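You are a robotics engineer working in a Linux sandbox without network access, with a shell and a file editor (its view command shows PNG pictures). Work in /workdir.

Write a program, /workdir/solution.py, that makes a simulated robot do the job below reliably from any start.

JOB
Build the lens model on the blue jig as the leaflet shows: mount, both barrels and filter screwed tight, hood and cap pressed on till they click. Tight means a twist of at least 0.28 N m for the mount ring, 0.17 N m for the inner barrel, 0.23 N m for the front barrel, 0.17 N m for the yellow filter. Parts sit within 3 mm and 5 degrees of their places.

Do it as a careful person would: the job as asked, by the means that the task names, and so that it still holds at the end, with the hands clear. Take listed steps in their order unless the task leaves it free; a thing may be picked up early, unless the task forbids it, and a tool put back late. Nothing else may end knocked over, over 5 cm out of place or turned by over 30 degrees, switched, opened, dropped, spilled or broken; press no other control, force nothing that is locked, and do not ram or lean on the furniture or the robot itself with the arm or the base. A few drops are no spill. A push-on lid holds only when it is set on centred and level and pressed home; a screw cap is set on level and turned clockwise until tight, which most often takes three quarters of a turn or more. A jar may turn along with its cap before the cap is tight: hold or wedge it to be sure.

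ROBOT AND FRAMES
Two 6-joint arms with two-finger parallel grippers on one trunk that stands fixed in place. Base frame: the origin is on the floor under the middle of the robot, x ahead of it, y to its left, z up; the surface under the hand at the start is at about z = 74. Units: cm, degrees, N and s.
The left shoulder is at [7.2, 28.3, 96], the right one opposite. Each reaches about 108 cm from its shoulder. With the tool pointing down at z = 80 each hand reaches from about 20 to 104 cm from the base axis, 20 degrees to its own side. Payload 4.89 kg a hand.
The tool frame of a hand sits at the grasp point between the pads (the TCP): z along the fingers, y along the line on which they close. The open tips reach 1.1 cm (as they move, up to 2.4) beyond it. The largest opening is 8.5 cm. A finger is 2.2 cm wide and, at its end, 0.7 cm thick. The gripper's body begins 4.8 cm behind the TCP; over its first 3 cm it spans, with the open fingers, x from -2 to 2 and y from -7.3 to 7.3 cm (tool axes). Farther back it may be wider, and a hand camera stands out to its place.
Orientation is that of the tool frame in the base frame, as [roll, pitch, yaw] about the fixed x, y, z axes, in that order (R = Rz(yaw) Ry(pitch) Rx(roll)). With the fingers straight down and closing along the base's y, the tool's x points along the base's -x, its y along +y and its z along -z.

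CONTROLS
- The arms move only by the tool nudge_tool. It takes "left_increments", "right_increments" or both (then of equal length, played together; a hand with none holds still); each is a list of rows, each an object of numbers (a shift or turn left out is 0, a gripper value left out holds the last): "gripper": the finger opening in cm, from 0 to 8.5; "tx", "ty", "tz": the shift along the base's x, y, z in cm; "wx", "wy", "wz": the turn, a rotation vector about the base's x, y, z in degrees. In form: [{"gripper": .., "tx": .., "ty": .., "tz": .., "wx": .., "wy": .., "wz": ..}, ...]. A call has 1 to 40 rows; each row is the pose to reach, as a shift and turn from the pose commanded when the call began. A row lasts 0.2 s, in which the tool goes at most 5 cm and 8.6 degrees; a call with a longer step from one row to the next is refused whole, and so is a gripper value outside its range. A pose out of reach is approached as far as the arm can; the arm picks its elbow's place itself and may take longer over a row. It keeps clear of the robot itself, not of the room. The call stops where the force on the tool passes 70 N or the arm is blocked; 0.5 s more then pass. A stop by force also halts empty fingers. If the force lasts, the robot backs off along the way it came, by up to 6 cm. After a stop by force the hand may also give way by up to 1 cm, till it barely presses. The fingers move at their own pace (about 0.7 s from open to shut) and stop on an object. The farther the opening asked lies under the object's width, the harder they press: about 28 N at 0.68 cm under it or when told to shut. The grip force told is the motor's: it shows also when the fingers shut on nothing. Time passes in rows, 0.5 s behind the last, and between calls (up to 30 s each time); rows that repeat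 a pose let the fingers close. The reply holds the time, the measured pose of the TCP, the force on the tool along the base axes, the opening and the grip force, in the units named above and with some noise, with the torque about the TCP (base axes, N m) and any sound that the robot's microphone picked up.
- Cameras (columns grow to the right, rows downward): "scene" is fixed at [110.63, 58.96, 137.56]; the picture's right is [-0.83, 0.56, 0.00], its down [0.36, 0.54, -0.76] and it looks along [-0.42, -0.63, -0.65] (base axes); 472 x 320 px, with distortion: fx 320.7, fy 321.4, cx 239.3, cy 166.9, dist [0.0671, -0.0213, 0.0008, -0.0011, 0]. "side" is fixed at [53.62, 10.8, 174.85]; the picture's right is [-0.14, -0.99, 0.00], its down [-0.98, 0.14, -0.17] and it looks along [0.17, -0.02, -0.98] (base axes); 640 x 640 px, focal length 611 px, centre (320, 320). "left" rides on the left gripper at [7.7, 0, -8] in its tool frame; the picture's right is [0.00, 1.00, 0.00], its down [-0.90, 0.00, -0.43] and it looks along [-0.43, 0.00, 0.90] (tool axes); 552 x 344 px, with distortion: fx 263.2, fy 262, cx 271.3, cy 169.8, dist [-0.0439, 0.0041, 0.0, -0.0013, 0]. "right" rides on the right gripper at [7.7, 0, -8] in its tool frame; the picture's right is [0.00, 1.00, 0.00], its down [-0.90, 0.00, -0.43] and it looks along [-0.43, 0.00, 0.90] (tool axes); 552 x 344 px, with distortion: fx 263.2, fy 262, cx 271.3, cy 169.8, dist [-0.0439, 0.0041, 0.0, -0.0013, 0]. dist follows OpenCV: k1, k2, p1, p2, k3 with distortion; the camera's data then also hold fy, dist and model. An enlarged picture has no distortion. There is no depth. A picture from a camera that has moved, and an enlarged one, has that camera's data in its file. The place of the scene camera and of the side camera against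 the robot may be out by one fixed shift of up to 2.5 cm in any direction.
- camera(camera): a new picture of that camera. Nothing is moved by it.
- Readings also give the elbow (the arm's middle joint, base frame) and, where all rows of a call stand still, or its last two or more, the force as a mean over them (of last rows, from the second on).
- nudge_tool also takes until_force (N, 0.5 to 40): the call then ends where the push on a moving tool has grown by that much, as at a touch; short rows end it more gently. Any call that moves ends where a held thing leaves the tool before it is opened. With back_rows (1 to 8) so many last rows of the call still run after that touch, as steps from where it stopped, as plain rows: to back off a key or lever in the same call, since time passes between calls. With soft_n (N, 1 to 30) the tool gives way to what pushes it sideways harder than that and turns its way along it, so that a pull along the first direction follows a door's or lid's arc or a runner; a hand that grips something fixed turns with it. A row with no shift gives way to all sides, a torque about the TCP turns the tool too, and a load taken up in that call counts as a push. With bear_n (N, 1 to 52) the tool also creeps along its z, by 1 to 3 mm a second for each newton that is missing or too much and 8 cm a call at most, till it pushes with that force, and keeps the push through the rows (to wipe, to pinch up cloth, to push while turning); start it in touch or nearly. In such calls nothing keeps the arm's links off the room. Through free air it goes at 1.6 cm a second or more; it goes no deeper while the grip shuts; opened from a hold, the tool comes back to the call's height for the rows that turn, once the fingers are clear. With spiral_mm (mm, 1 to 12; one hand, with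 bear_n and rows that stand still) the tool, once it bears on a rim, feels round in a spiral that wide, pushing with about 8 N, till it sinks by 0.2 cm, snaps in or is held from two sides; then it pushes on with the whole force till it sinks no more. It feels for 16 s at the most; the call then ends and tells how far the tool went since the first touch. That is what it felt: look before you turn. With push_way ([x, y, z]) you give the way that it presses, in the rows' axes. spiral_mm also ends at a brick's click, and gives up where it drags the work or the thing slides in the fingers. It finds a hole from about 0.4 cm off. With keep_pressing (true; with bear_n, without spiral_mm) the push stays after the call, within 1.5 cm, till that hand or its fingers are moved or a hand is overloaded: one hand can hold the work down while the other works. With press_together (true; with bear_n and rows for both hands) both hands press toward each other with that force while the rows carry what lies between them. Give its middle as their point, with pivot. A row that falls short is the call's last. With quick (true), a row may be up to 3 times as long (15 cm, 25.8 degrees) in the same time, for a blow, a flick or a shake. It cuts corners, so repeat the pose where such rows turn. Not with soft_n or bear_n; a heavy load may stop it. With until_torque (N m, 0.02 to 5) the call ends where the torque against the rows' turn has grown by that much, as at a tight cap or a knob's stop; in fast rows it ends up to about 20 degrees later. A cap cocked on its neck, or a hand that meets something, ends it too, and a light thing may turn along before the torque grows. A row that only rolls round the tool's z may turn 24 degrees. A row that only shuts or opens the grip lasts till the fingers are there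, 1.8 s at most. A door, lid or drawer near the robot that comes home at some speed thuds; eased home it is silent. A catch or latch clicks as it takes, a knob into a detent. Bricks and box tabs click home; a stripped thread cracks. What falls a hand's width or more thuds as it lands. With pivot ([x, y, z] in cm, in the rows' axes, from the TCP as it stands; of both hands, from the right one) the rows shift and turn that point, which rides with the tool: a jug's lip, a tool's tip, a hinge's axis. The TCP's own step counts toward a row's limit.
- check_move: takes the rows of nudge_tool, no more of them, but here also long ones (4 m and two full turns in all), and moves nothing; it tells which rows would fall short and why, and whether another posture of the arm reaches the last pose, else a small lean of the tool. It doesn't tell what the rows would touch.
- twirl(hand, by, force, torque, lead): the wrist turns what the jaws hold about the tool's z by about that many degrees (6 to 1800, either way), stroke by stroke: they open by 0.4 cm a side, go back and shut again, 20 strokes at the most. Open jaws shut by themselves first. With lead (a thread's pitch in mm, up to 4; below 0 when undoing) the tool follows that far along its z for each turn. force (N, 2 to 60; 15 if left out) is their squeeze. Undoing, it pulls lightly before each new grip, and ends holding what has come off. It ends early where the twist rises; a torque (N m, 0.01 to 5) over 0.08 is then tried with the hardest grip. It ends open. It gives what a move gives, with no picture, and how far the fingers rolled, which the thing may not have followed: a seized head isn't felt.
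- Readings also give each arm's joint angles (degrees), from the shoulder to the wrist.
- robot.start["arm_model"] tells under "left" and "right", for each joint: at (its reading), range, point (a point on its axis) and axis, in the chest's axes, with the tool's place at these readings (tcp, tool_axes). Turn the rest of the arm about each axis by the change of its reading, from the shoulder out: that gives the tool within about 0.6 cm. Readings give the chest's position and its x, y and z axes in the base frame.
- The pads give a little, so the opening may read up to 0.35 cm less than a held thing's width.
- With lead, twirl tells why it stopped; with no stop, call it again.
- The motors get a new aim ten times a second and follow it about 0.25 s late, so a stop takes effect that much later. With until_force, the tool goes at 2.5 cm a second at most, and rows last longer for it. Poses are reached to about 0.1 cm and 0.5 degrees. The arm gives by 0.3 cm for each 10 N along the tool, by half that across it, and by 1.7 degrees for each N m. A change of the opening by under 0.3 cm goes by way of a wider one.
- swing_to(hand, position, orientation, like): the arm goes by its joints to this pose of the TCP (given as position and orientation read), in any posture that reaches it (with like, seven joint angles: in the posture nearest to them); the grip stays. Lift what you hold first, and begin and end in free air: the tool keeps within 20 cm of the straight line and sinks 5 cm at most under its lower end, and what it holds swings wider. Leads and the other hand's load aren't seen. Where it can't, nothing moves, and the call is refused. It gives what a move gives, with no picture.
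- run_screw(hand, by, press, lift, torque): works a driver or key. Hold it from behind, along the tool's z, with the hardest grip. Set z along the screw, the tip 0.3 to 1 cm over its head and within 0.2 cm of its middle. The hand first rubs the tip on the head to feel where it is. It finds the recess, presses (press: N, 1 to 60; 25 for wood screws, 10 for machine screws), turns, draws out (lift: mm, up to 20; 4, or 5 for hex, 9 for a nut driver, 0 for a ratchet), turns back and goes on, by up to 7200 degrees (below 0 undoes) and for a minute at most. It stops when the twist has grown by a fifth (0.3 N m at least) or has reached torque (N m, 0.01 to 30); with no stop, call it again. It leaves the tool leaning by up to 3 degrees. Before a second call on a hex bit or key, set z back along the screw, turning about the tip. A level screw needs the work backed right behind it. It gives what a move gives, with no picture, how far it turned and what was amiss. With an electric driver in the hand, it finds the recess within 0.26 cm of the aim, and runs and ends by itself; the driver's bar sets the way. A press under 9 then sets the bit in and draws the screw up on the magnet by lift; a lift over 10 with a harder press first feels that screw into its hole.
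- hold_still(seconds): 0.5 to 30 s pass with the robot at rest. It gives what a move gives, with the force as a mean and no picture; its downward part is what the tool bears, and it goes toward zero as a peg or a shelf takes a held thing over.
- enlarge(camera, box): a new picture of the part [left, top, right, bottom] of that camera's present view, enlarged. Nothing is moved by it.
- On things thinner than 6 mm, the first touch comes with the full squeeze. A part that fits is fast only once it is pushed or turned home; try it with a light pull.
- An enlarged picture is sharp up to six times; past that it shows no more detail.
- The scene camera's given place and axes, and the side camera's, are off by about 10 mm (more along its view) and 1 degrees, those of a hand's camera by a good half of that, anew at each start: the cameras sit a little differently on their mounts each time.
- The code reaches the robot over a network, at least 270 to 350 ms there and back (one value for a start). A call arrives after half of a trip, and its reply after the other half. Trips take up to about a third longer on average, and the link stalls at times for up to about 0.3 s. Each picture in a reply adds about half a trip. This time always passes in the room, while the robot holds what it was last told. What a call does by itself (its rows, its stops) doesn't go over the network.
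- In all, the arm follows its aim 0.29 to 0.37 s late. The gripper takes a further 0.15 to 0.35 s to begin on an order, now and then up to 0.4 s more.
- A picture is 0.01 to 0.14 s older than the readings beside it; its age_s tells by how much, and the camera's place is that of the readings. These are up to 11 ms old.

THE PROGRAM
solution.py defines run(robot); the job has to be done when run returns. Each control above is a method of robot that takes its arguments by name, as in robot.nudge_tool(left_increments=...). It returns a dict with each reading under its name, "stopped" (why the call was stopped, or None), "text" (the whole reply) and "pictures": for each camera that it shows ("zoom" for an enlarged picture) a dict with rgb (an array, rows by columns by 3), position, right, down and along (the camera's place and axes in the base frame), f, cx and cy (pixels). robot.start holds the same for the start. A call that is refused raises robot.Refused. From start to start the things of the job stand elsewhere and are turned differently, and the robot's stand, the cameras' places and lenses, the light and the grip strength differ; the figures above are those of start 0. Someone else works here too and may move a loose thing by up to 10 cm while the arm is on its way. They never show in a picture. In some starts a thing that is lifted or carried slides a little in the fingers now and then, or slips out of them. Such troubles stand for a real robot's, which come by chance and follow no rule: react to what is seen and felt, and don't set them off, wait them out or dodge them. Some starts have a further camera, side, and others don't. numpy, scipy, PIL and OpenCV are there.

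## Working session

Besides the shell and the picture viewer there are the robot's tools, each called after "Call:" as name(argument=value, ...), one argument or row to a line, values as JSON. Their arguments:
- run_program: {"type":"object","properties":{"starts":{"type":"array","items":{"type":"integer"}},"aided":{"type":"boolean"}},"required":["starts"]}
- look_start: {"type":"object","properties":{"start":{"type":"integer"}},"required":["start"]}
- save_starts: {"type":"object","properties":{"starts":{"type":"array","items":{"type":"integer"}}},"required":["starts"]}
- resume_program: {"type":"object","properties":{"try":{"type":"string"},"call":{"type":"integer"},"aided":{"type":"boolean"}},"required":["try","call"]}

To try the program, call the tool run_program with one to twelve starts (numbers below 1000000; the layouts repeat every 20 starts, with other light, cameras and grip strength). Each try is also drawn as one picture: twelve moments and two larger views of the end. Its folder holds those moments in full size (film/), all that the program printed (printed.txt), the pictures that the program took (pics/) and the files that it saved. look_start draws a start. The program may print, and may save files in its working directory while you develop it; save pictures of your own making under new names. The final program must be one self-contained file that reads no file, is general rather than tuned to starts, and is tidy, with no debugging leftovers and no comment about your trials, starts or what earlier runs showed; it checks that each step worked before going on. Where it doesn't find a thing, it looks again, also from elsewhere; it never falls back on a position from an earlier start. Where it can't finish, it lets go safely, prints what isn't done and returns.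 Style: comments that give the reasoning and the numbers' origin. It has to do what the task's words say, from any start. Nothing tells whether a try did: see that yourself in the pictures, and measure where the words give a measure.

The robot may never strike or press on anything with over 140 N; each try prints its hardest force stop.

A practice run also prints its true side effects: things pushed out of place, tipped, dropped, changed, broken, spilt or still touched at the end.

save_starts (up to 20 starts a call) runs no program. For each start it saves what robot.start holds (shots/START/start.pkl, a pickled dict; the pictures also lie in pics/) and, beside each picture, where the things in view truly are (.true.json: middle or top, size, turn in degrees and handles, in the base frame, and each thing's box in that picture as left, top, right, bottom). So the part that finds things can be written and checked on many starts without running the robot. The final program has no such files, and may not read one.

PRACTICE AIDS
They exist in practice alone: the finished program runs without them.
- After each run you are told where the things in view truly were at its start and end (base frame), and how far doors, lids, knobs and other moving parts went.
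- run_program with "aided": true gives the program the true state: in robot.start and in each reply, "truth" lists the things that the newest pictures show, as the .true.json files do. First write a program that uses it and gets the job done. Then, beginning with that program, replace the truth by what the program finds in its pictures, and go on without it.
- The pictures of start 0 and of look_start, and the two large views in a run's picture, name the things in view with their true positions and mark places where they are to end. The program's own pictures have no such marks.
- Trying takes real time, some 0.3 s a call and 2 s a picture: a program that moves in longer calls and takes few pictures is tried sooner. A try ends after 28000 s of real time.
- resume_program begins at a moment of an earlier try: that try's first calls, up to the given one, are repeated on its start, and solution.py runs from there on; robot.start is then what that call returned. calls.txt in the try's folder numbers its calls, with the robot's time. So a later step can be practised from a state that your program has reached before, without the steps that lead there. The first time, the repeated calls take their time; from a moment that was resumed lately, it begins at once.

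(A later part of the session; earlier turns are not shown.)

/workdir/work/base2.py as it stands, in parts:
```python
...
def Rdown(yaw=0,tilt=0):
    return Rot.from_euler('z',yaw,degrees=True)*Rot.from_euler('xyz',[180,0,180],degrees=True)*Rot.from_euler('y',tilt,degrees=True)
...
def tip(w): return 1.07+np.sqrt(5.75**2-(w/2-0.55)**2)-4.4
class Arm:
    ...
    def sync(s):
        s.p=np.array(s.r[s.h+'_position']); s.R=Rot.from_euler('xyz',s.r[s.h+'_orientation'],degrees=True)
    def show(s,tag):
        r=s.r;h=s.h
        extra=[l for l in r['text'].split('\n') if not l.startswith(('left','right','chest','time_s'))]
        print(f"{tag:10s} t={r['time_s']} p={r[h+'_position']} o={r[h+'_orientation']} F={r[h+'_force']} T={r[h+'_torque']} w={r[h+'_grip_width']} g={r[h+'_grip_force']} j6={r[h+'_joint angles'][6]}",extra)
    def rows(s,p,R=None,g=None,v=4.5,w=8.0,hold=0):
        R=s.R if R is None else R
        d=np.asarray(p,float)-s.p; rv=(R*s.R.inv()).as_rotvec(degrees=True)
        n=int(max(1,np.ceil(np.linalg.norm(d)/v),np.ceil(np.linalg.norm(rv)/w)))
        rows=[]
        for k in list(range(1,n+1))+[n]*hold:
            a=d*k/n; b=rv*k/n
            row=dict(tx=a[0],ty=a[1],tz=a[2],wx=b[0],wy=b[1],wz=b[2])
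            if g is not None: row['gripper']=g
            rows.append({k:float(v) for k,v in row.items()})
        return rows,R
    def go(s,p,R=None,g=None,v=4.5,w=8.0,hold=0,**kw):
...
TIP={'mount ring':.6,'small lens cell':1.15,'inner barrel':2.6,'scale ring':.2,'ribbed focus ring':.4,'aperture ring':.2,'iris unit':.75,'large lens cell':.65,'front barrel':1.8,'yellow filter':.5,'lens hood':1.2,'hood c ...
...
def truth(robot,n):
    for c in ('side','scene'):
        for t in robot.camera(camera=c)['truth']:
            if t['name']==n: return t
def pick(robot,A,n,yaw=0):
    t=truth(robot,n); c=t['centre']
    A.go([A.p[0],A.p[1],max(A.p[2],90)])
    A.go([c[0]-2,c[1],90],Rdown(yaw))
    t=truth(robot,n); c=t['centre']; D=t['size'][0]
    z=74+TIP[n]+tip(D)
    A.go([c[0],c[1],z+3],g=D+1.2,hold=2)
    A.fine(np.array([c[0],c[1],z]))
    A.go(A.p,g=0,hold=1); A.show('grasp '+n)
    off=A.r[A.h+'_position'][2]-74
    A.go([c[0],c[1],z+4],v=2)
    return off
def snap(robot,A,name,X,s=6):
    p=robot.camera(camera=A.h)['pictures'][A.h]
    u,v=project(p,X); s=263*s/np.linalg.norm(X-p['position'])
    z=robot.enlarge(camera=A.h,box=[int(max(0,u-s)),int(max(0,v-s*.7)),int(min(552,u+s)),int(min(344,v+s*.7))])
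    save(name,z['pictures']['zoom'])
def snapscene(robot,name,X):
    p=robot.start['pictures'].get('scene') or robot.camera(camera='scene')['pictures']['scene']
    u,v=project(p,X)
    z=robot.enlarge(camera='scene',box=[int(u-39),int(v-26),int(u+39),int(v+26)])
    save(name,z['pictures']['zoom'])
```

```bash
cd /workdir/runs/007_start14; cut -c1-420 printed.txt | sed 's/stopped in row.*tool got/STOP/'
```

```text
===== mount ring left
grasp mount ring t=18.7 p=[60.85, 1.21, 76.62] o=[-180.0, 0.0, -180.0] F=[-0.3, 0.9, -0.3] T=[0.05, 0.0, -0.01] w=0.0 g=30.8 j6=25.3 []
above      t=27.8 p=[72.97, 4.95, 78.95] o=[-180.0, 0.0, -180.0] F=[0.2, 0.9, -0.4] T=[-0.07, -0.02, 0.01] w=0.0 g=30.5 j6=18.8 []
touch      t=31.5 p=[72.92, 5.04, 77.79] o=[-180.0, 0.0, -180.0] F=[0.3, 0.1, 1.3] T=[0.02, 0.0, -0.01] w=0.0 g=31.0 j6=18.8 ["STOP"]
     foot 75.17 ([56.6, 7.3, 74.9], -130.0, 0, [74.0, 75.9])
bear       t=34.5 p=[72.92, 5.04, 77.78] o=[-180.0, 0.0, -180.0] F=[-3.0, 0.8, 8.2] T=[0.04, 0.05, 0.05] w=0.0 g=31.0 j6=18.8 []
     foot 75.16 ([56.6, 7.3, 74.9], -130.0, 0, [74.0, 75.9])
twirl      t=56.0 p=[72.77, 5.01, 77.83] o=[-179.9, 0.0, -170.1] F=[0.0, 0.1, 0.1] T=[-0.01, -0.01, 0.01] w=0.0 g=31.1 j6=28.8 ['fingers rolled: 170.0', 'strokes: 2', 'stopped: the grip shut on nothing']
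     foot 75.21 ([56.6, 7.3, 74.9], -130.0, 0, [74.0, 75.9])
twirl      t=59.1 p=[72.77, 5.01, 77.83] o=[-179.9, 0.0, -170.1] F=[0.4, -0.1, 0.3] T=[0.02, -0.03, -0.02] w=0.0 g=32.0 j6=28.8 ['fingers rolled: 0.0', 'strokes: 0', 'stopped: the jaws are shut, and hold nothing']
     foot 75.21 ([56.6, 7.3, 74.9], -130.0, 0, [74.0, 75.9])
twirl      t=62.2 p=[72.77, 5.01, 77.83] o=[-179.9, 0.0, -170.1] F=[0.3, -0.6, 0.7] T=[0.03, -0.02, 0.0] w=0.0 g=31.4 j6=28.8 ['fingers rolled: 0.0', 'strokes: 0', 'stopped: the jaws are shut, and hold nothing']
     foot 75.21 ([56.6, 7.3, 74.9], -130.0, 0, [74.0, 75.9])
  END {'name': 'mount ring', 'centre': [56.6, 7.3, 74.9], 'size': [5.4, 5.4, 1.9], 'yaw': -130.0, 'tilt': 0, 'foot_top_z': [74.0, 75.9]}
===== small lens cell right
grasp small lens cell t=94.5 p=[56.36, -12.85, 77.41] o=[-180.0, 0.0, -180.0] F=[-0.5, -0.3, -1.3] T=[-0.04, 0.01, -0.02] w=3.14 g=38.5 j6=16.8 []
above      t=103.3 p=[72.96, 5.05, 79.68] o=[-180.0, 0.0, -180.0] F=[-0.3, 0.7, -0.9] T=[0.03, -0.01, 0.0] w=3.14 g=39.0 j6=25.7 []
touch      t=106.7 p=[73.09, 5.03, 78.79] o=[-180.0, 0.0, -180.0] F=[-0.4, 0.6, 1.1] T=[-0.03, -0.01, -0.01] w=3.14 g=38.5 j6=25.6 []
     foot 75.38 ([73.2, 5.0, 76.5], 140.0, 0, [75.4, 77.5])
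bear       t=109.6 p=[73.11, 5.04, 78.78] o=[-180.0, 0.1, -180.0] F=[-1.3, 0.6, 8.5] T=[-0.02, 0.04, 0.01] w=3.14 g=39.0 j6=25.6 []
     foot 75.37 ([73.2, 5.0, 76.4], 140.0, 0, [75.4, 77.5])
  END {'name': 'small lens cell', 'centre': [73.2, 5.0, 76.5], 'size': [3.2, 3.2, 2.1], 'yaw': 140.0, 'tilt': 0, 'foot_top_z': [75.4, 77.5]}
===== inner barrel left
grasp inner barrel t=134.2 p=[81.02, 39.33, 78.83] o=[-179.9, 0.0, 179.9] F=[-0.7, 0.1, 0.9] T=[0.0, -0.01, -0.02] w=3.91 g=38.3 j6=-8.3 []
above      t=141.6 p=[73.03, 4.94, 82.69] o=[-179.9, 0.0, 179.9] F=[0.6, -0.1, -1.4] T=[0.01, -0.02, 0.03] w=3.91 g=38.5 j6=18.7 []
touch      t=145.9 p=[73.02, 4.99, 80.7] o=[-179.9, 0.0, 179.9] F=[0.1, 0.0, -1.4] T=[0.03, 0.01, -0.01] w=3.91 g=38.2 j6=18.7 []
     foot 75.87 ([73.1, 5.0, 78.1], 125.0, 0, [75.9, 80.3])
bear       t=148.9 p=[72.95, 4.99, 80.24] o=[-179.9, -0.1, 179.9] F=[0.1, -0.1, 0.5] T=[-0.01, 0.01, -0.02] w=3.91 g=38.6 j6=18.8 []
     foot 75.41 ([73.0, 5.0, 77.6], 125.0, 0, [75.4, 79.8])
twirl      t=204.5 p=[72.99, 4.96, 80.26] o=[179.9, -0.2, -180.0] F=[-0.2, 0.3, 0.0] T=[-0.02, 0.02, 0.02] w=5.87 g=0.1 j6=18.9 ['fingers rolled: 720.0', 'strokes: 6']
     foot 75.43 ([73.0, 5.0, 77.6], 125.0, 0, [75.4, 79.8])
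twirl      t=260.2 p=[73.07, 5.03, 80.31] o=[-180.0, -0.4, 179.7] F=[0.4, -0.1, 0.0] T=[0.01, 0.0, -0.02] w=5.87 g=0.1 j6=18.5 ['fingers rolled: 720.0', 'strokes: 6']
     foot 75.48 ([73.0, 5.0, 77.6], 124.0, 0, [75.4, 79.8])
twirl      t=315.3 p=[72.95, 5.03, 80.52] o=[-179.6, -1.0, 179.5] F=[0.1, 0.7, 0.3] T=[0.0, 0.02, 0.02] w=5.87 g=0.0 j6=18.1 ['fingers rolled: 720.0', 'strokes: 6']
     foot 75.69 ([73.0, 5.0, 77.6], 123.0, 0, [75.4, 79.8])
  END {'name': 'inner barrel', 'centre': [73.0, 5.0, 77.6], 'size': [4.0, 4.0, 4.4], 'yaw': 123.0, 'tilt': 0, 'foot_top_z': [75.4, 79.8]}
===== scale ring right
grasp scale ring t=345.8 p=[61.99, -21.78, 76.05] o=[180.0, 0.0, 180.0] F=[-1.1, -0.3, 5.3] T=[0.01, 0.03, 0.02] w=5.19 g=39.1 j6=6.9 []
above      t=360.3 p=[72.85, 4.91, 81.93] o=[180.0, 0.0, 180.0] F=[0.2, 0.1, -0.6] T=[0.03, 0.0, -0.03] w=5.19 g=38.1 j6=25.6 []
touch      t=363.1 p=[72.77, 4.94, 81.7] o=[180.0, 0.1, 180.0] F=[0.6, 0.5, 0.1] T=[0.0, 0.04, 0.0] w=5.19 g=39.4 j6=25.7 ["STOP"]
     foot 79.65 ([73.0, 4.9, 80.1], 112.0, 0, [79.6, 80.6])
bear       t=366.0 p=[72.79, 4.95, 79.3] o=[180.0, 0.0, 180.0] F=[-0.5, -0.5, 0.0] T=[0.0, -0.02, 0.01] w=5.19 g=38.5 j6=25.7 []
     foot 77.25 ([73.0, 5.0, 77.7], 112.0, 0, [77.2, 78.2])
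  END {'name': 'scale ring', 'centre': [73.0, 5.0, 76.4], 'size': [5.2, 5.2, 1.0], 'yaw': 112.0, 'tilt': 0, 'foot_top_z': [75.9, 76.9]}
===== ribbed focus ring left
grasp ribbed focus ring t=397.1 p=[70.85, 32.29, 76.6] o=[-179.8, 0.0, 179.9] F=[0.4, 0.1, -0.7] T=[0.04, 0.0, -0.02] w=5.42 g=39.0 j6=-3.4 []
above      t=411.5 p=[73.01, 4.9, 83.05] o=[-179.8, 0.0, 179.9] F=[-0.7, -0.3, -1.2] T=[-0.01, -0.03, 0.03] w=5.38 g=38.6 j6=18.7 []
touch      t=414.9 p=[72.94, 4.88, 82.15] o=[-179.8, 0.0, 179.9] F=[-0.9, -0.1, -0.5] T=[0.0, 0.03, 0.01] w=5.38 g=38.7 j6=18.7 ["STOP"]
     foot 79.55 ([73.0, 4.9, 80.5], -13.0, 0, [79.6, 81.4])
bear       t=417.8 p=[72.92, 4.87, 79.95] o=[-179.8, 0.0, 179.9] F=[-0.5, 1.1, -0.5] T=[0.01, -0.03, -0.04] w=5.38 g=38.3 j6=18.8 []
     foot 77.35 ([73.0, 4.9, 78.3], -13.0, 0, [77.4, 79.2])
  END {'name': 'ribbed focus ring', 'centre': [73.0, 4.9, 77.8], 'size': [5.5, 5.5, 1.8], 'yaw': -12.0, 'tilt': 0, 'foot_top_z': [76.9, 78.7]}
===== aperture ring right
grasp aperture ring t=449.5 p=[82.22, -5.87, 76.1] o=[180.0, 0.0, 180.0] F=[-0.3, -0.3, 0.6] T=[0.01, -0.01, -0.03] w=5.23 g=38.8 j6=16.3 []
above      t=463.4 p=[72.78, 4.92, 82.25] o=[180.0, 0.0, 180.0] F=[0.3, 1.0, 0.2] T=[0.0, -0.02, 0.02] w=5.23 g=38.4 j6=25.7 []
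touch      t=467.4 p=[72.89, 4.91, 80.79] o=[180.0, 0.1, 180.0] F=[-0.1, 0.0, 2.3] T=[-0.03, -0.03, -0.01] w=5.23 g=39.1 j6=25.6 []
     foot 78.69 ([73.1, 4.9, 79.2], -105.0, 0, [78.7, 79.7])
bear       t=470.4 p=[72.88, 4.91, 80.79] o=[-179.9, 0.1, 180.0] F=[-1.3, -0.3, 8.0] T=[-0.08, 0.03, 0.02] w=5.23 g=38.9 j6=25.7 []
     foot 78.69 ([73.1, 4.9, 79.2], -105.0, 0, [78.7, 79.7])
  END {'name': 'aperture ring', 'centre': [73.0, 4.9, 79.2], 'size': [5.3, 5.3, 1.0], 'yaw': -105.0, 'tilt': 0, 'foot_top_z': [78.7, 79.7]}
===== iris unit left
grasp iris unit t=504.0 p=[63.22, 12.02, 76.97] o=[-179.8, 0.0, 179.9] F=[-0.6, -1.0, 0.0] T=[-0.01, -0.03, 0.05] w=3.41 g=38.3 j6=15.5 []
above      t=514.6 p=[72.95, 4.97, 83.11] o=[-179.8, 0.0, 179.9] F=[-0.3, 0.5, 0.1] T=[0.0, 0.02, -0.04] w=3.41 g=38.2 j6=18.7 []
touch      t=517.5 p=[72.96, 4.78, 82.47] o=[-179.9, 0.0, 179.9] F=[0.4, 0.4, 0.5] T=[0.01, 0.02, -0.01] w=3.41 g=38.4 j6=18.8 []
     foot 79.5 ([73.0, 4.8, 80.3], -24.0, 0, [79.5, 81.1])
bear       t=520.4 p=[72.94, 4.88, 82.16] o=[180.0, 0.1, 179.9] F=[-1.8, 4.6, 8.1] T=[0.12, 0.12, -0.01] w=3.41 g=38.6 j6=18.9 []
     foot 79.19 ([73.0, 4.9, 80.0], -24.0, 0, [79.2, 80.8])
  END {'name': 'iris unit', 'centre': [73.0, 4.9, 80.0], 'size': [3.4, 3.4, 1.6], 'yaw': -24.0, 'tilt': 0, 'foot_top_z': [79.2, 80.8]}
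===== large lens cell left
grasp large lens cell t=551.4 p=[63.77, 20.41, 76.54] o=[-179.8, 0.1, 179.9] F=[-0.6, 0.0, 0.6] T=[0.0, -0.01, 0.0] w=3.73 g=37.8 j6=7.8 []
above      t=565.9 p=[72.96, 4.71, 83.36] o=[-179.8, 0.1, 179.9] F=[-0.2, 0.5, -0.6] T=[-0.03, -0.01, 0.01] w=3.73 g=38.8 j6=18.9 []
touch      t=568.7 p=[73.04, 4.82, 82.97] o=[-179.8, 0.0, 179.9] F=[0.0, 0.2, 0.3] T=[0.02, 0.0, 0.01] w=3.73 g=38.4 j6=18.8 ["STOP"]
     foot 80.43 ([73.0, 4.8, 81.2], -167.0, 0, [80.4, 82.0])
bear       t=571.7 p=[73.02, 4.85, 82.94] o=[-179.8, 0.2, 180.0] F=[0.3, 2.7, 6.3] T=[0.05, -0.02, -0.01] w=3.73 g=38.5 j6=18.9 []
     foot 80.4 ([73.0, 4.8, 81.2], -167.0, 0, [80.4, 82.0])
  END {'name': 'large lens cell', 'centre': [73.0, 4.9, 81.2], 'size': [3.8, 3.8, 1.6], 'yaw': -167.0, 'tilt': 0, 'foot_top_z': [80.4, 82.0]}
===== front barrel right
grasp front barrel t=604.5 p=[76.67, -15.04, 77.67] o=[180.0, 0.1, 180.0] F=[0.9, 0.5, 0.2] T=[-0.05, 0.01, -0.02] w=4.93 g=38.5 j6=10.7 []
above      t=618.9 p=[72.76, 5.0, 85.93] o=[180.0, 0.1, 180.0] F=[0.2, 0.6, -1.4] T=[0.02, -0.03, -0.01] w=4.93 g=38.2 j6=25.7 []
touch      t=624.0 p=[72.76, 4.83, 83.34] o=[180.0, 0.1, 180.0] F=[-0.9, -0.7, 1.4] T=[-0.01, 0.01, -0.03] w=4.93 g=38.4 j6=25.6 []
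     foot 79.67 ([73.0, 4.8, 81.4], 99.0, 0, [79.7, 83.2])
bear       t=626.9 p=[72.76, 4.84, 83.34] o=[180.0, 0.1, 180.0] F=[-1.1, -0.8, 8.9] T=[-0.01, -0.01, 0.02] w=4.93 g=38.5 j6=25.6 []
     foot 79.67 ([73.0, 4.8, 81.4], 99.0, 0, [79.7, 83.2])
twirl      t=682.0 p=[73.03, 4.88, 83.38] o=[-179.4, 0.1, -179.8] F=[0.5, 0.0, -0.1] T=[0.01, -0.02, -0.02] w=7.39 g=0.1 j6=25.5 ['fingers rolled: 720.0', 'strokes: 6']
     foot 79.71 ([73.0, 4.8, 81.4], 101.0, 0, [79.7, 83.2])
twirl      t=737.4 p=[73.01, 4.85, 83.7] o=[-178.7, -0.2, -179.9] F=[-0.1, 0.0, -0.7] T=[-0.04, -0.02, 0.0] w=7.39 g=0.1 j6=25.7 ['fingers rolled: 720.0', 'strokes: 6']
     foot 80.03 ([73.1, 4.8, 81.4], 102.0, 0, [79.7, 83.2])
twirl      t=793.5 p=[72.97, 4.94, 84.14] o=[-178.4, -0.4, -179.8] F=[0.0, 0.5, 0.8] T=[0.04, -0.01, 0.05] w=7.39 g=0.1 j6=25.7 ['fingers rolled: 720.0', 'strokes: 6']
     foot 80.47 ([73.0, 4.9, 81.4], 102.0, 0, [79.7, 83.2])
  END {'name': 'front barrel', 'centre': [73.0, 4.9, 81.4], 'size': [5.0, 5.0, 3.5], 'yaw': 102.0, 'tilt': 0, 'foot_top_z': [79.7, 83.2]}
===== yellow filter left
grasp yellow filter t=825.1 p=[83.97, 8.89, 76.33] o=[-179.8, 0.1, 179.9] F=[0.0, -0.2, 0.1] T=[-0.04, 0.01, 0.03] w=5.02 g=38.7 j6=13.8 []
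above      t=839.1 p=[72.88, 4.87, 85.73] o=[-179.8, 0.1, 180.0] F=[0.1, 0.4, 0.4] T=[0.01, 0.01, -0.01] w=5.02 g=38.6 j6=18.8 []
touch      t=842.2 p=[72.81, 4.94, 85.32] o=[-179.8, 0.1, 179.9] F=[0.5, -0.3, 0.5] T=[-0.03, -0.02, 0.0] w=5.02 g=38.7 j6=18.8 ["STOP"]
     foot 82.99 ([72.9, 4.9, 83.6], 136.0, 0, [83.0, 84.2])
bear       t=845.1 p=[72.81, 4.93, 85.32] o=[-179.8, 0.1, 180.0] F=[-2.6, 0.7, 8.9] T=[0.01, 0.04, -0.03] w=5.02 g=39.1 j6=18.8 []
     foot 82.99 ([73.0, 4.9, 83.6], 136.0, 0, [83.0, 84.2])
twirl      t=900.9 p=[73.05, 4.85, 85.47] o=[-179.8, 0.4, 179.5] F=[0.0, 0.4, 0.6] T=[0.02, -0.02, 0.0] w=7.39 g=0.1 j6=18.4 ['fingers rolled: 720.0', 'strokes: 6']
     foot 83.14 ([73.0, 4.8, 83.6], 135.0, 0, [83.0, 84.2])
twirl      t=957.6 p=[72.95, 4.91, 85.77] o=[-179.4, 0.8, 179.5] F=[-0.1, -0.7, 0.3] T=[0.0, 0.0, 0.04] w=7.38 g=0.0 j6=18.3 ['fingers rolled: 720.0', 'strokes: 6']
     foot 83.44 ([72.9, 4.9, 83.6], 136.0, 0, [83.0, 84.2])
twirl      t=993.3 p=[72.81, 5.28, 87.07] o=[-178.9, 0.7, -170.7] F=[0.7, -0.2, 0.0] T=[0.02, -0.01, 0.02] w=0.02 g=28.3 j6=27.7 ['fingers rolled: 350.0', 'strokes: 3', 'stopped: the grip shut on nothing']
     foot 84.74 ([73.0, 5.1, 83.6], 132.0, 0, [83.0, 84.2])
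  END {'name': 'yellow filter', 'centre': [73.0, 5.1, 83.6], 'size': [5.0, 5.0, 1.2], 'yaw': 132.0, 'tilt': 0, 'foot_top_z': [83.0, 84.2]}
===== lens hood left
grasp lens hood t=1019.4 p=[62.94, 31.45, 77.1] o=[179.8, -0.1, -180.0] F=[0.7, 0.9, 1.0] T=[0.02, -0.03, 0.01] w=5.63 g=38.5 j6=-2.8 []
above      t=1034.2 p=[72.91, 4.98, 87.77] o=[179.8, -0.1, -180.0] F=[0.4, 0.1, -0.6] T=[0.03, -0.02, 0.04] w=5.63 g=38.7 j6=18.9 []
touch      t=1037.5 p=[73.1, 4.95, 87.13] o=[179.8, 0.0, -180.0] F=[-0.4, -0.5, -0.4] T=[-0.01, -0.03, -0.01] w=5.63 g=39.1 j6=18.9 ["STOP"]
     foot 84.03 ([73.1, 5.0, 85.4], -7.0, 0, [84.0, 86.9])
bear       t=1040.4 p=[73.11, 4.98, 86.77] o=[179.8, 0.1, -180.0] F=[-1.4, 1.5, 7.5] T=[-0.01, -0.02, 0.02] w=5.63 g=39.6 j6=18.9 ['heard: snap']
     foot 83.67 ([73.1, 5.0, 85.1], -7.0, 0, [83.7, 86.5])
bear15     t=1043.5 p=[73.12, 4.98, 86.77] o=[179.8, 0.1, -180.0] F=[-2.1, 1.2, 14.1] T=[0.01, 0.04, -0.02] w=5.63 g=39.3 j6=18.9 []
     foot 83.67 ([73.1, 5.0, 85.1], -7.0, 0, [83.7, 86.5])
bear25     t=1046.4 p=[73.14, 5.0, 86.56] o=[179.9, 0.3, -180.0] F=[-4.1, 1.5, 24.6] T=[0.03, 0.1, 0.02] w=5.57 g=37.8 j6=18.9 []
     foot 83.46 ([73.1, 5.0, 85.1], -9.0, 0, [83.7, 86.5])
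bear35     t=1049.3 p=[73.19, 4.98, 86.33] o=[179.9, 0.6, -179.9] F=[-3.9, 2.3, 33.9] T=[0.04, 0.1, 0.05] w=5.57 g=37.2 j6=18.9 []
     foot 83.23 ([73.1, 5.0, 85.1], -10.0, 0, [83.6, 86.5])
  END {'name': 'lens hood', 'centre': [73.1, 5.0, 85.1], 'size': [5.7, 5.7, 2.8], 'yaw': -10.0, 'tilt': 0, 'foot_top_z': [83.7, 86.5]}
===== hood cap left
grasp hood cap t=1081.6 p=[78.46, 18.26, 76.01] o=[180.0, 0.1, 179.8] F=[-5.3, -2.8, 26.6] T=[-0.18, 0.19, 0.08] w=5.6 g=34.5 j6=7.8 []
above      t=1096.3 p=[73.29, 4.98, 88.24] o=[179.9, 0.2, 179.8] F=[-0.6, 0.2, 22.1] T=[0.05, 0.03, 0.0] w=5.6 g=35.3 j6=18.6 []
touch      t=1099.0 p=[73.2, 5.01, 88.26] o=[180.0, 0.2, 179.8] F=[0.9, -0.7, 1.3] T=[-0.03, -0.02, -0.02] w=5.6 g=35.1 j6=18.6 ["STOP"]
     foot 86.25 ([72.9, 5.0, 86.9], -10.0, 0, [86.3, 87.6])
bear       t=1101.9 p=[73.21, 5.01, 88.25] o=[179.9, 0.0, 179.8] F=[0.7, -0.1, 8.5] T=[-0.02, -0.05, -0.03] w=5.6 g=35.4 j6=18.6 []
     foot 86.24 ([72.9, 5.0, 86.9], -10.0, 0, [86.2, 87.6])
bear15     t=1104.9 p=[73.19, 5.01, 88.25] o=[180.0, 0.1, 179.8] F=[1.2, -0.3, 16.4] T=[-0.03, 0.0, -0.02] w=5.6 g=34.8 j6=18.6 []
     foot 86.24 ([72.9, 5.0, 86.9], -10.0, 0, [86.3, 87.6])
bear25     t=1107.9 p=[73.19, 5.01, 88.24] o=[179.9, 0.1, 179.8] F=[-0.1, 0.7, 25.0] T=[0.02, 0.09, 0.0] w=5.6 g=35.5 j6=18.6 []
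     foot 86.23 ([72.9, 5.0, 86.9], -10.0, 0, [86.2, 87.6])
bear35     t=1111.0 p=[73.21, 5.0, 88.23] o=[179.9, 0.2, 179.8] F=[-2.4, 1.3, 34.8] T=[0.07, 0.18, -0.02] w=5.6 g=34.9 j6=18.6 []
     foot 86.22 ([72.9, 5.0, 86.9], -10.0, 0, [86.2, 87.5])
  END {'name': 'hood cap', 'centre': [72.9, 5.0, 86.9], 'size': [5.7, 5.7, 1.3], 'yaw': -10.0, 'tilt': 0, 'foot_top_z': [86.2, 87.5]}
```

```bash
cd /workdir; python3 - <<'E'
s=open('work/base2.py').read()
a=s.index('    def rows(s'); b=s.index("TIP={")
s=s[:a]+'''    def go(s,p,R=None,g=None,v=4.5,w=8.0,hold=0,ease=True,**kw):
        R=s.R if R is None else R
        p=np.array(p,float)
        d=p-s.p; rv=(R*s.R.inv()).as_rotvec(degrees=True)
        n=int(max(1,np.ceil(np.linalg.norm(d)/v),np.ceil(np.linalg.norm(rv)/w)))
        fr=list(np.arange(1,n+1)/n)
        if ease and np.linalg.norm(d)/n>0.8: fr=fr[:-1]+[1-k/n for k in (.45,.18,.06,.02,0)]
        rows=[]
        for k in fr+[1]*hold:
            a=d*k; b=rv*k
            row=dict(tx=a[0],ty=a[1],tz=a[2],wx=b[0],wy=b[1],wz=b[2])
            if g is not None: row['gripper']=g
            rows.append({k:float(v) for k,v in row.items()})
        s.r=s.robot.nudge_tool(**{s.h+'_increments':rows},**kw)
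        if 'heard' in s.r: print('   HEARD',s.r['heard'])
        s.sync()
        if not (s.r['stopped'] or 'bear_n' in kw or np.linalg.norm(s.p-p)>0.6): s.p=(s.p+p)/2
        if 'bear_n' in kw: s.p[2]-=0.03*s.r[s.h+'_force'][2]*0
        return s.r
    def call(s,name,**kw):
        s.r=getattr(s.robot,name)(**kw); s.sync(); return s.r
    def fine(s,p,R=None):
        s.go(p,R,v=1)
        for k in range(5):
            e=np.array(s.r[s.h+'_position'])-p
            if abs(e).max()<0.07: break
            s.go(p,R)
'''+s[b:]
a=s.index('def pick('); b=s.index('def snap(')
s=s[:a]+'''def pick(robot,A,n,yaw=0):
    t=truth(robot,n); c=t['centre']
    A.go([A.p[0],A.p[1],max(A.p[2],92)])
    A.go([c[0],c[1],92],Rdown(yaw))
    for k in range(4):
        t=truth(robot,n); c=t['centre']; D=t['size'][0]
        z=74+TIP[n]+tip(D)
        A.go([c[0],c[1],82],Rdown(yaw),g=D+1.2)
        A.go([c[0],c[1],z+1],v=1,until_force=6)
        A.fine(np.array([c[0],c[1],z]),Rdown(yaw))
        A.go(A.p,g=0,hold=1); A.show('grasp '+n)
        off=A.r[A.h+'_position'][2]-74
        if abs(A.r[A.h+'_grip_width']-D)<0.3: break
        A.go([c[0],c[1],82],g=D+1.2)
    A.go([c[0],c[1],z+4],v=2)
    return off
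'''+s[b:]
s=s.replace("for c in ('side','scene'):","for c in ('scene','side'):")
open('work/base2.py','w').write(s)
E
cat work/base2.py > solution.py; cat >> solution.py <<'E'
J=np.array([73.0,5.0,75.9])
FOOT={'mount ring':75.4,'small lens cell':76.3,'inner barrel':76.8,'scale ring':76.8,'ribbed focus ring':77.8,'aperture ring':79.6,'iris unit':80.6,'large lens cell':81.7,'front barrel':80.6,'yellow filter':83.7,'lens hood':84.3,'hood cap':86.6}
TQ={'mount ring':.33,'inner barrel':.21,'front barrel':.27,'yellow filter':.21}
def run(robot):
    t0=time.time()
    L=Arm(robot,'left'); Rr=Arm(robot,'right')
    L.go([55,42,100]); Rr.go([55,-42,100])
    top=75.9
    for n in TIP:
        t=truth(robot,n); c=t['centre']
        A=L if c[1]>-2 else Rr
        print('=====',n,A.h,time.time()-t0)
        off=pick(robot,A,n)
        A.go([A.p[0],A.p[1],top+off+2])
        A.go([J[0],J[1],top+off+2],Rdown(0))
        A.fine(np.array([J[0],J[1],top+off+0.4]),Rdown(0)); A.show('above')
        snap(robot,A,n.replace(' ','_')+'_held',A.p+[0,0,-1.5])
        def rep(tag):
            A.show(tag); t=truth(robot,n)
            print('     foot',round(A.r[A.h+'_position'][2]-off,2), t and (t['centre'],t['yaw'],t['tilt'],t['foot_top_z']))
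        A.go([J[0],J[1],FOOT[n]+off-1.0],v=0.2,until_force=4); rep('touch')
        A.go(A.p,hold=12,bear_n=5); rep('bear')
        if n in TQ:
            for k in range(8):
                A.call('twirl',hand=A.h,by=120,torque=TQ[n],lead=1); rep('twirl')
                if 'rose' in A.r['text']: break
        if n in ('lens hood','hood cap'):
            for f in (8,12,16,20,25,35):
                A.go(A.p,hold=6,bear_n=f); rep('bear%d'%f)
                if 'heard' in A.r['text']: break
        A.go(A.p,g=t['size'][0]+1.2,hold=2); A.show('open')
        A.go(A.p+[0,0,3],v=1); A.show('up')
        A.go([J[0]-2,J[1],max(A.p[2],top+3)+2],Rdown(0))
        t=truth(robot,n); print('  END',t)
        if t: top=max(top,t['foot_top_z'][1])
        snap(robot,A,n.replace(' ','_')+'_set',np.array([J[0],J[1],top]))
        A.go([55,42 if A is L else -42,100])
        snapscene(robot,n.replace(' ','_')+'_scene',np.array([J[0],J[1],top-2]))
    print(time.time()-t0)
E
```

```text
(no output)
```

Call:
run_program(
  starts=[14],
  aided=true,
)

```text
start 14: the program ran to its end; ended at 1089 s after 412 calls; force stops 0; side effects: none; picture: runs/008_start14/film.png
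truly, at the start (base frame, cm): small lens cell middle [56.4, -12.9, 75.1], turned 140.0 degrees; scale ring middle [62.2, -21.7, 74.5], turned 112.0 degrees; ribbed focus ring middle [70.9, 32.4, 74.9], turned -14.0 degrees; aperture ring middle [82.4, -5.7, 74.5], turned -106.0 degrees; iris unit middle [63.3, 12.2, 74.8], turned -24.0 degrees; large lens cell middle [63.8, 20.6, 74.8], turned -166.0 degrees; mount ring middle [60.9, 1.2, 74.9], turned -137.0 degrees; inner barrel middle [81.1, 39.3, 76.2], turned 126.0 degrees; front barrel middle [76.9, -15.0, 75.7], turned 99.0 degrees; yellow filter middle [84.1, 9.0, 74.6], turned 135.0 degrees; lens hood middle [62.9, 31.5, 75.4], turned -7.0 degrees; hood cap middle [78.2, 18.5, 74.7], turned -9.0 degrees
truly, at the end (base frame, cm): small lens cell middle [73.0, 4.9, 77.6], turned 140.0 degrees; scale ring middle [73.0, 5.0, 77.4], turned 108.0 degrees; ribbed focus ring middle [73.0, 4.9, 78.8], turned -14.0 degrees; aperture ring middle [73.0, 5.0, 80.2], turned -106.0 degrees; iris unit middle [73.0, 5.0, 81.5], turned -129.0 degrees; large lens cell middle [73.0, 5.0, 82.7], turned 83.0 degrees; mount ring middle [73.0, 5.0, 76.4], turned 136.0 degrees; inner barrel middle [73.0, 5.0, 79.1], turned 141.0 degrees; front barrel middle [73.0, 5.0, 82.5], turned -31.0 degrees; yellow filter middle [73.0, 5.0, 84.5], turned -105.0 degrees; lens hood middle [73.0, 5.0, 86.0], turned -10.0 degrees; hood cap middle [73.0, 5.0, 87.7], turned -9.0 degrees
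8 ([73.0, 5.0, 86.0], -9.0, 0, [84.6, 87.4])
bear25     t=1017.7 p=[73.07, 4.99, 87.59] o=[180.0, 0.5, -180.0] F=[-4.0, -0.5, 24.9] T=[0.1, 0.1, 0.13] w=5.65 g=37.9 j6=18.8 []
     foot 84.47 ([73.0, 5.0, 86.0], -9.0, 0, [84.6, 87.4])
bear35     t=1020.8 p=[73.11, 4.98, 87.21] o=[-179.9, 0.7, -180.0] F=[-4.3, 3.0, 34.9] T=[0.13, 0.17, 0.09] w=5.59 g=37.5 j6=18.8 []
     foot 84.09 ([73.0, 5.0, 86.0], -10.0, 0, [84.6, 87.4])
open       t=1024.1 p=[73.09, 4.99, 87.23] o=[-179.9, 0.7, -180.0] F=[0.4, -0.2, -0.1] T=[0.0, 0.0, -0.02] w=6.9 g=0.2 j6=18.9 []
up         t=1026.6 p=[73.15, 4.95, 88.37] o=[-180.0, 0.0, -180.0] F=[-0.5, 0.5, 0.1] T=[0.0, -0.01, 0.01] w=6.9 g=0.1 j6=18.9 []
  END {'name': 'lens hood', 'centre': [73.0, 5.0, 86.0], 'size': [5.7, 5.7, 2.8], 'yaw': -10.0, 'tilt': 0, 'foot_top_z': [84.6, 87.4]}
===== hood cap left 1348.2052800655365
grasp hood cap t=1051.0 p=[78.25, 18.49, 76.58] o=[-180.0, 0.0, -180.0] F=[1.0, 0.5, 0.6] T=[0.02, 0.01, 0.03] w=5.66 g=38.7 j6=7.9 []
above      t=1061.8 p=[73.01, 5.02, 90.35] o=[-180.0, 0.0, -180.0] F=[0.2, 0.1, -0.1] T=[0.0, -0.02, 0.01] w=5.66 g=38.7 j6=18.9 []
touch      t=1065.0 p=[73.06, 5.02, 89.75] o=[-180.0, 0.1, -180.0] F=[0.7, 0.1, 1.4] T=[-0.01, -0.03, 0.01] w=5.66 g=38.8 j6=18.8 ["stopped in row 6 (left hand): the force on the tool changed by as much as was asked; the commanded pose now lies on the row's line, as far along as the tool got"]
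     foot 87.17 ([72.9, 5.0, 87.8], -9.0, 0, [87.2, 88.5])
bear       t=1069.2 p=[73.06, 5.07, 89.73] o=[-179.9, 0.2, 180.0] F=[0.8, -1.4, 6.5] T=[-0.02, 0.0, -0.03] w=5.66 g=39.0 j6=18.8 []
     foot 87.15 ([73.0, 5.1, 87.8], -9.0, 0, [87.1, 88.5])
bear8      t=1072.2 p=[73.08, 5.07, 89.72] o=[-179.9, 0.2, 180.0] F=[-0.1, -1.5, 9.5] T=[-0.06, 0.01, -0.04] w=5.66 g=39.2 j6=18.8 []
     foot 87.14 ([73.0, 5.1, 87.8], -9.0, 0, [87.1, 88.5])
   HEARD snap
bear12     t=1075.0 p=[73.1, 5.01, 89.59] o=[-179.8, 0.2, 180.0] F=[-0.8, -1.4, 11.6] T=[-0.04, 0.04, -0.01] w=5.66 g=38.6 j6=18.8 ['heard: snap']
     foot 87.01 ([73.0, 5.0, 87.7], -9.0, 0, [87.0, 88.3])
open       t=1078.0 p=[73.09, 4.99, 89.6] o=[-179.7, 0.3, 180.0] F=[0.0, -0.2, 0.2] T=[0.01, 0.0, -0.01] w=6.86 g=0.0 j6=18.7 []
up         t=1080.4 p=[73.01, 5.18, 92.02] o=[-179.7, 0.3, 180.0] F=[-0.5, -0.7, 0.5] T=[-0.03, -0.01, 0.02] w=6.86 g=0.1 j6=18.6 []
  END {'name': 'hood cap', 'centre': [73.0, 5.0, 87.7], 'size': [5.7, 5.7, 1.3], 'yaw': -9.0, 'tilt': 0, 'foot_top_z': [87.0, 88.3]}
1408.896568775177
```

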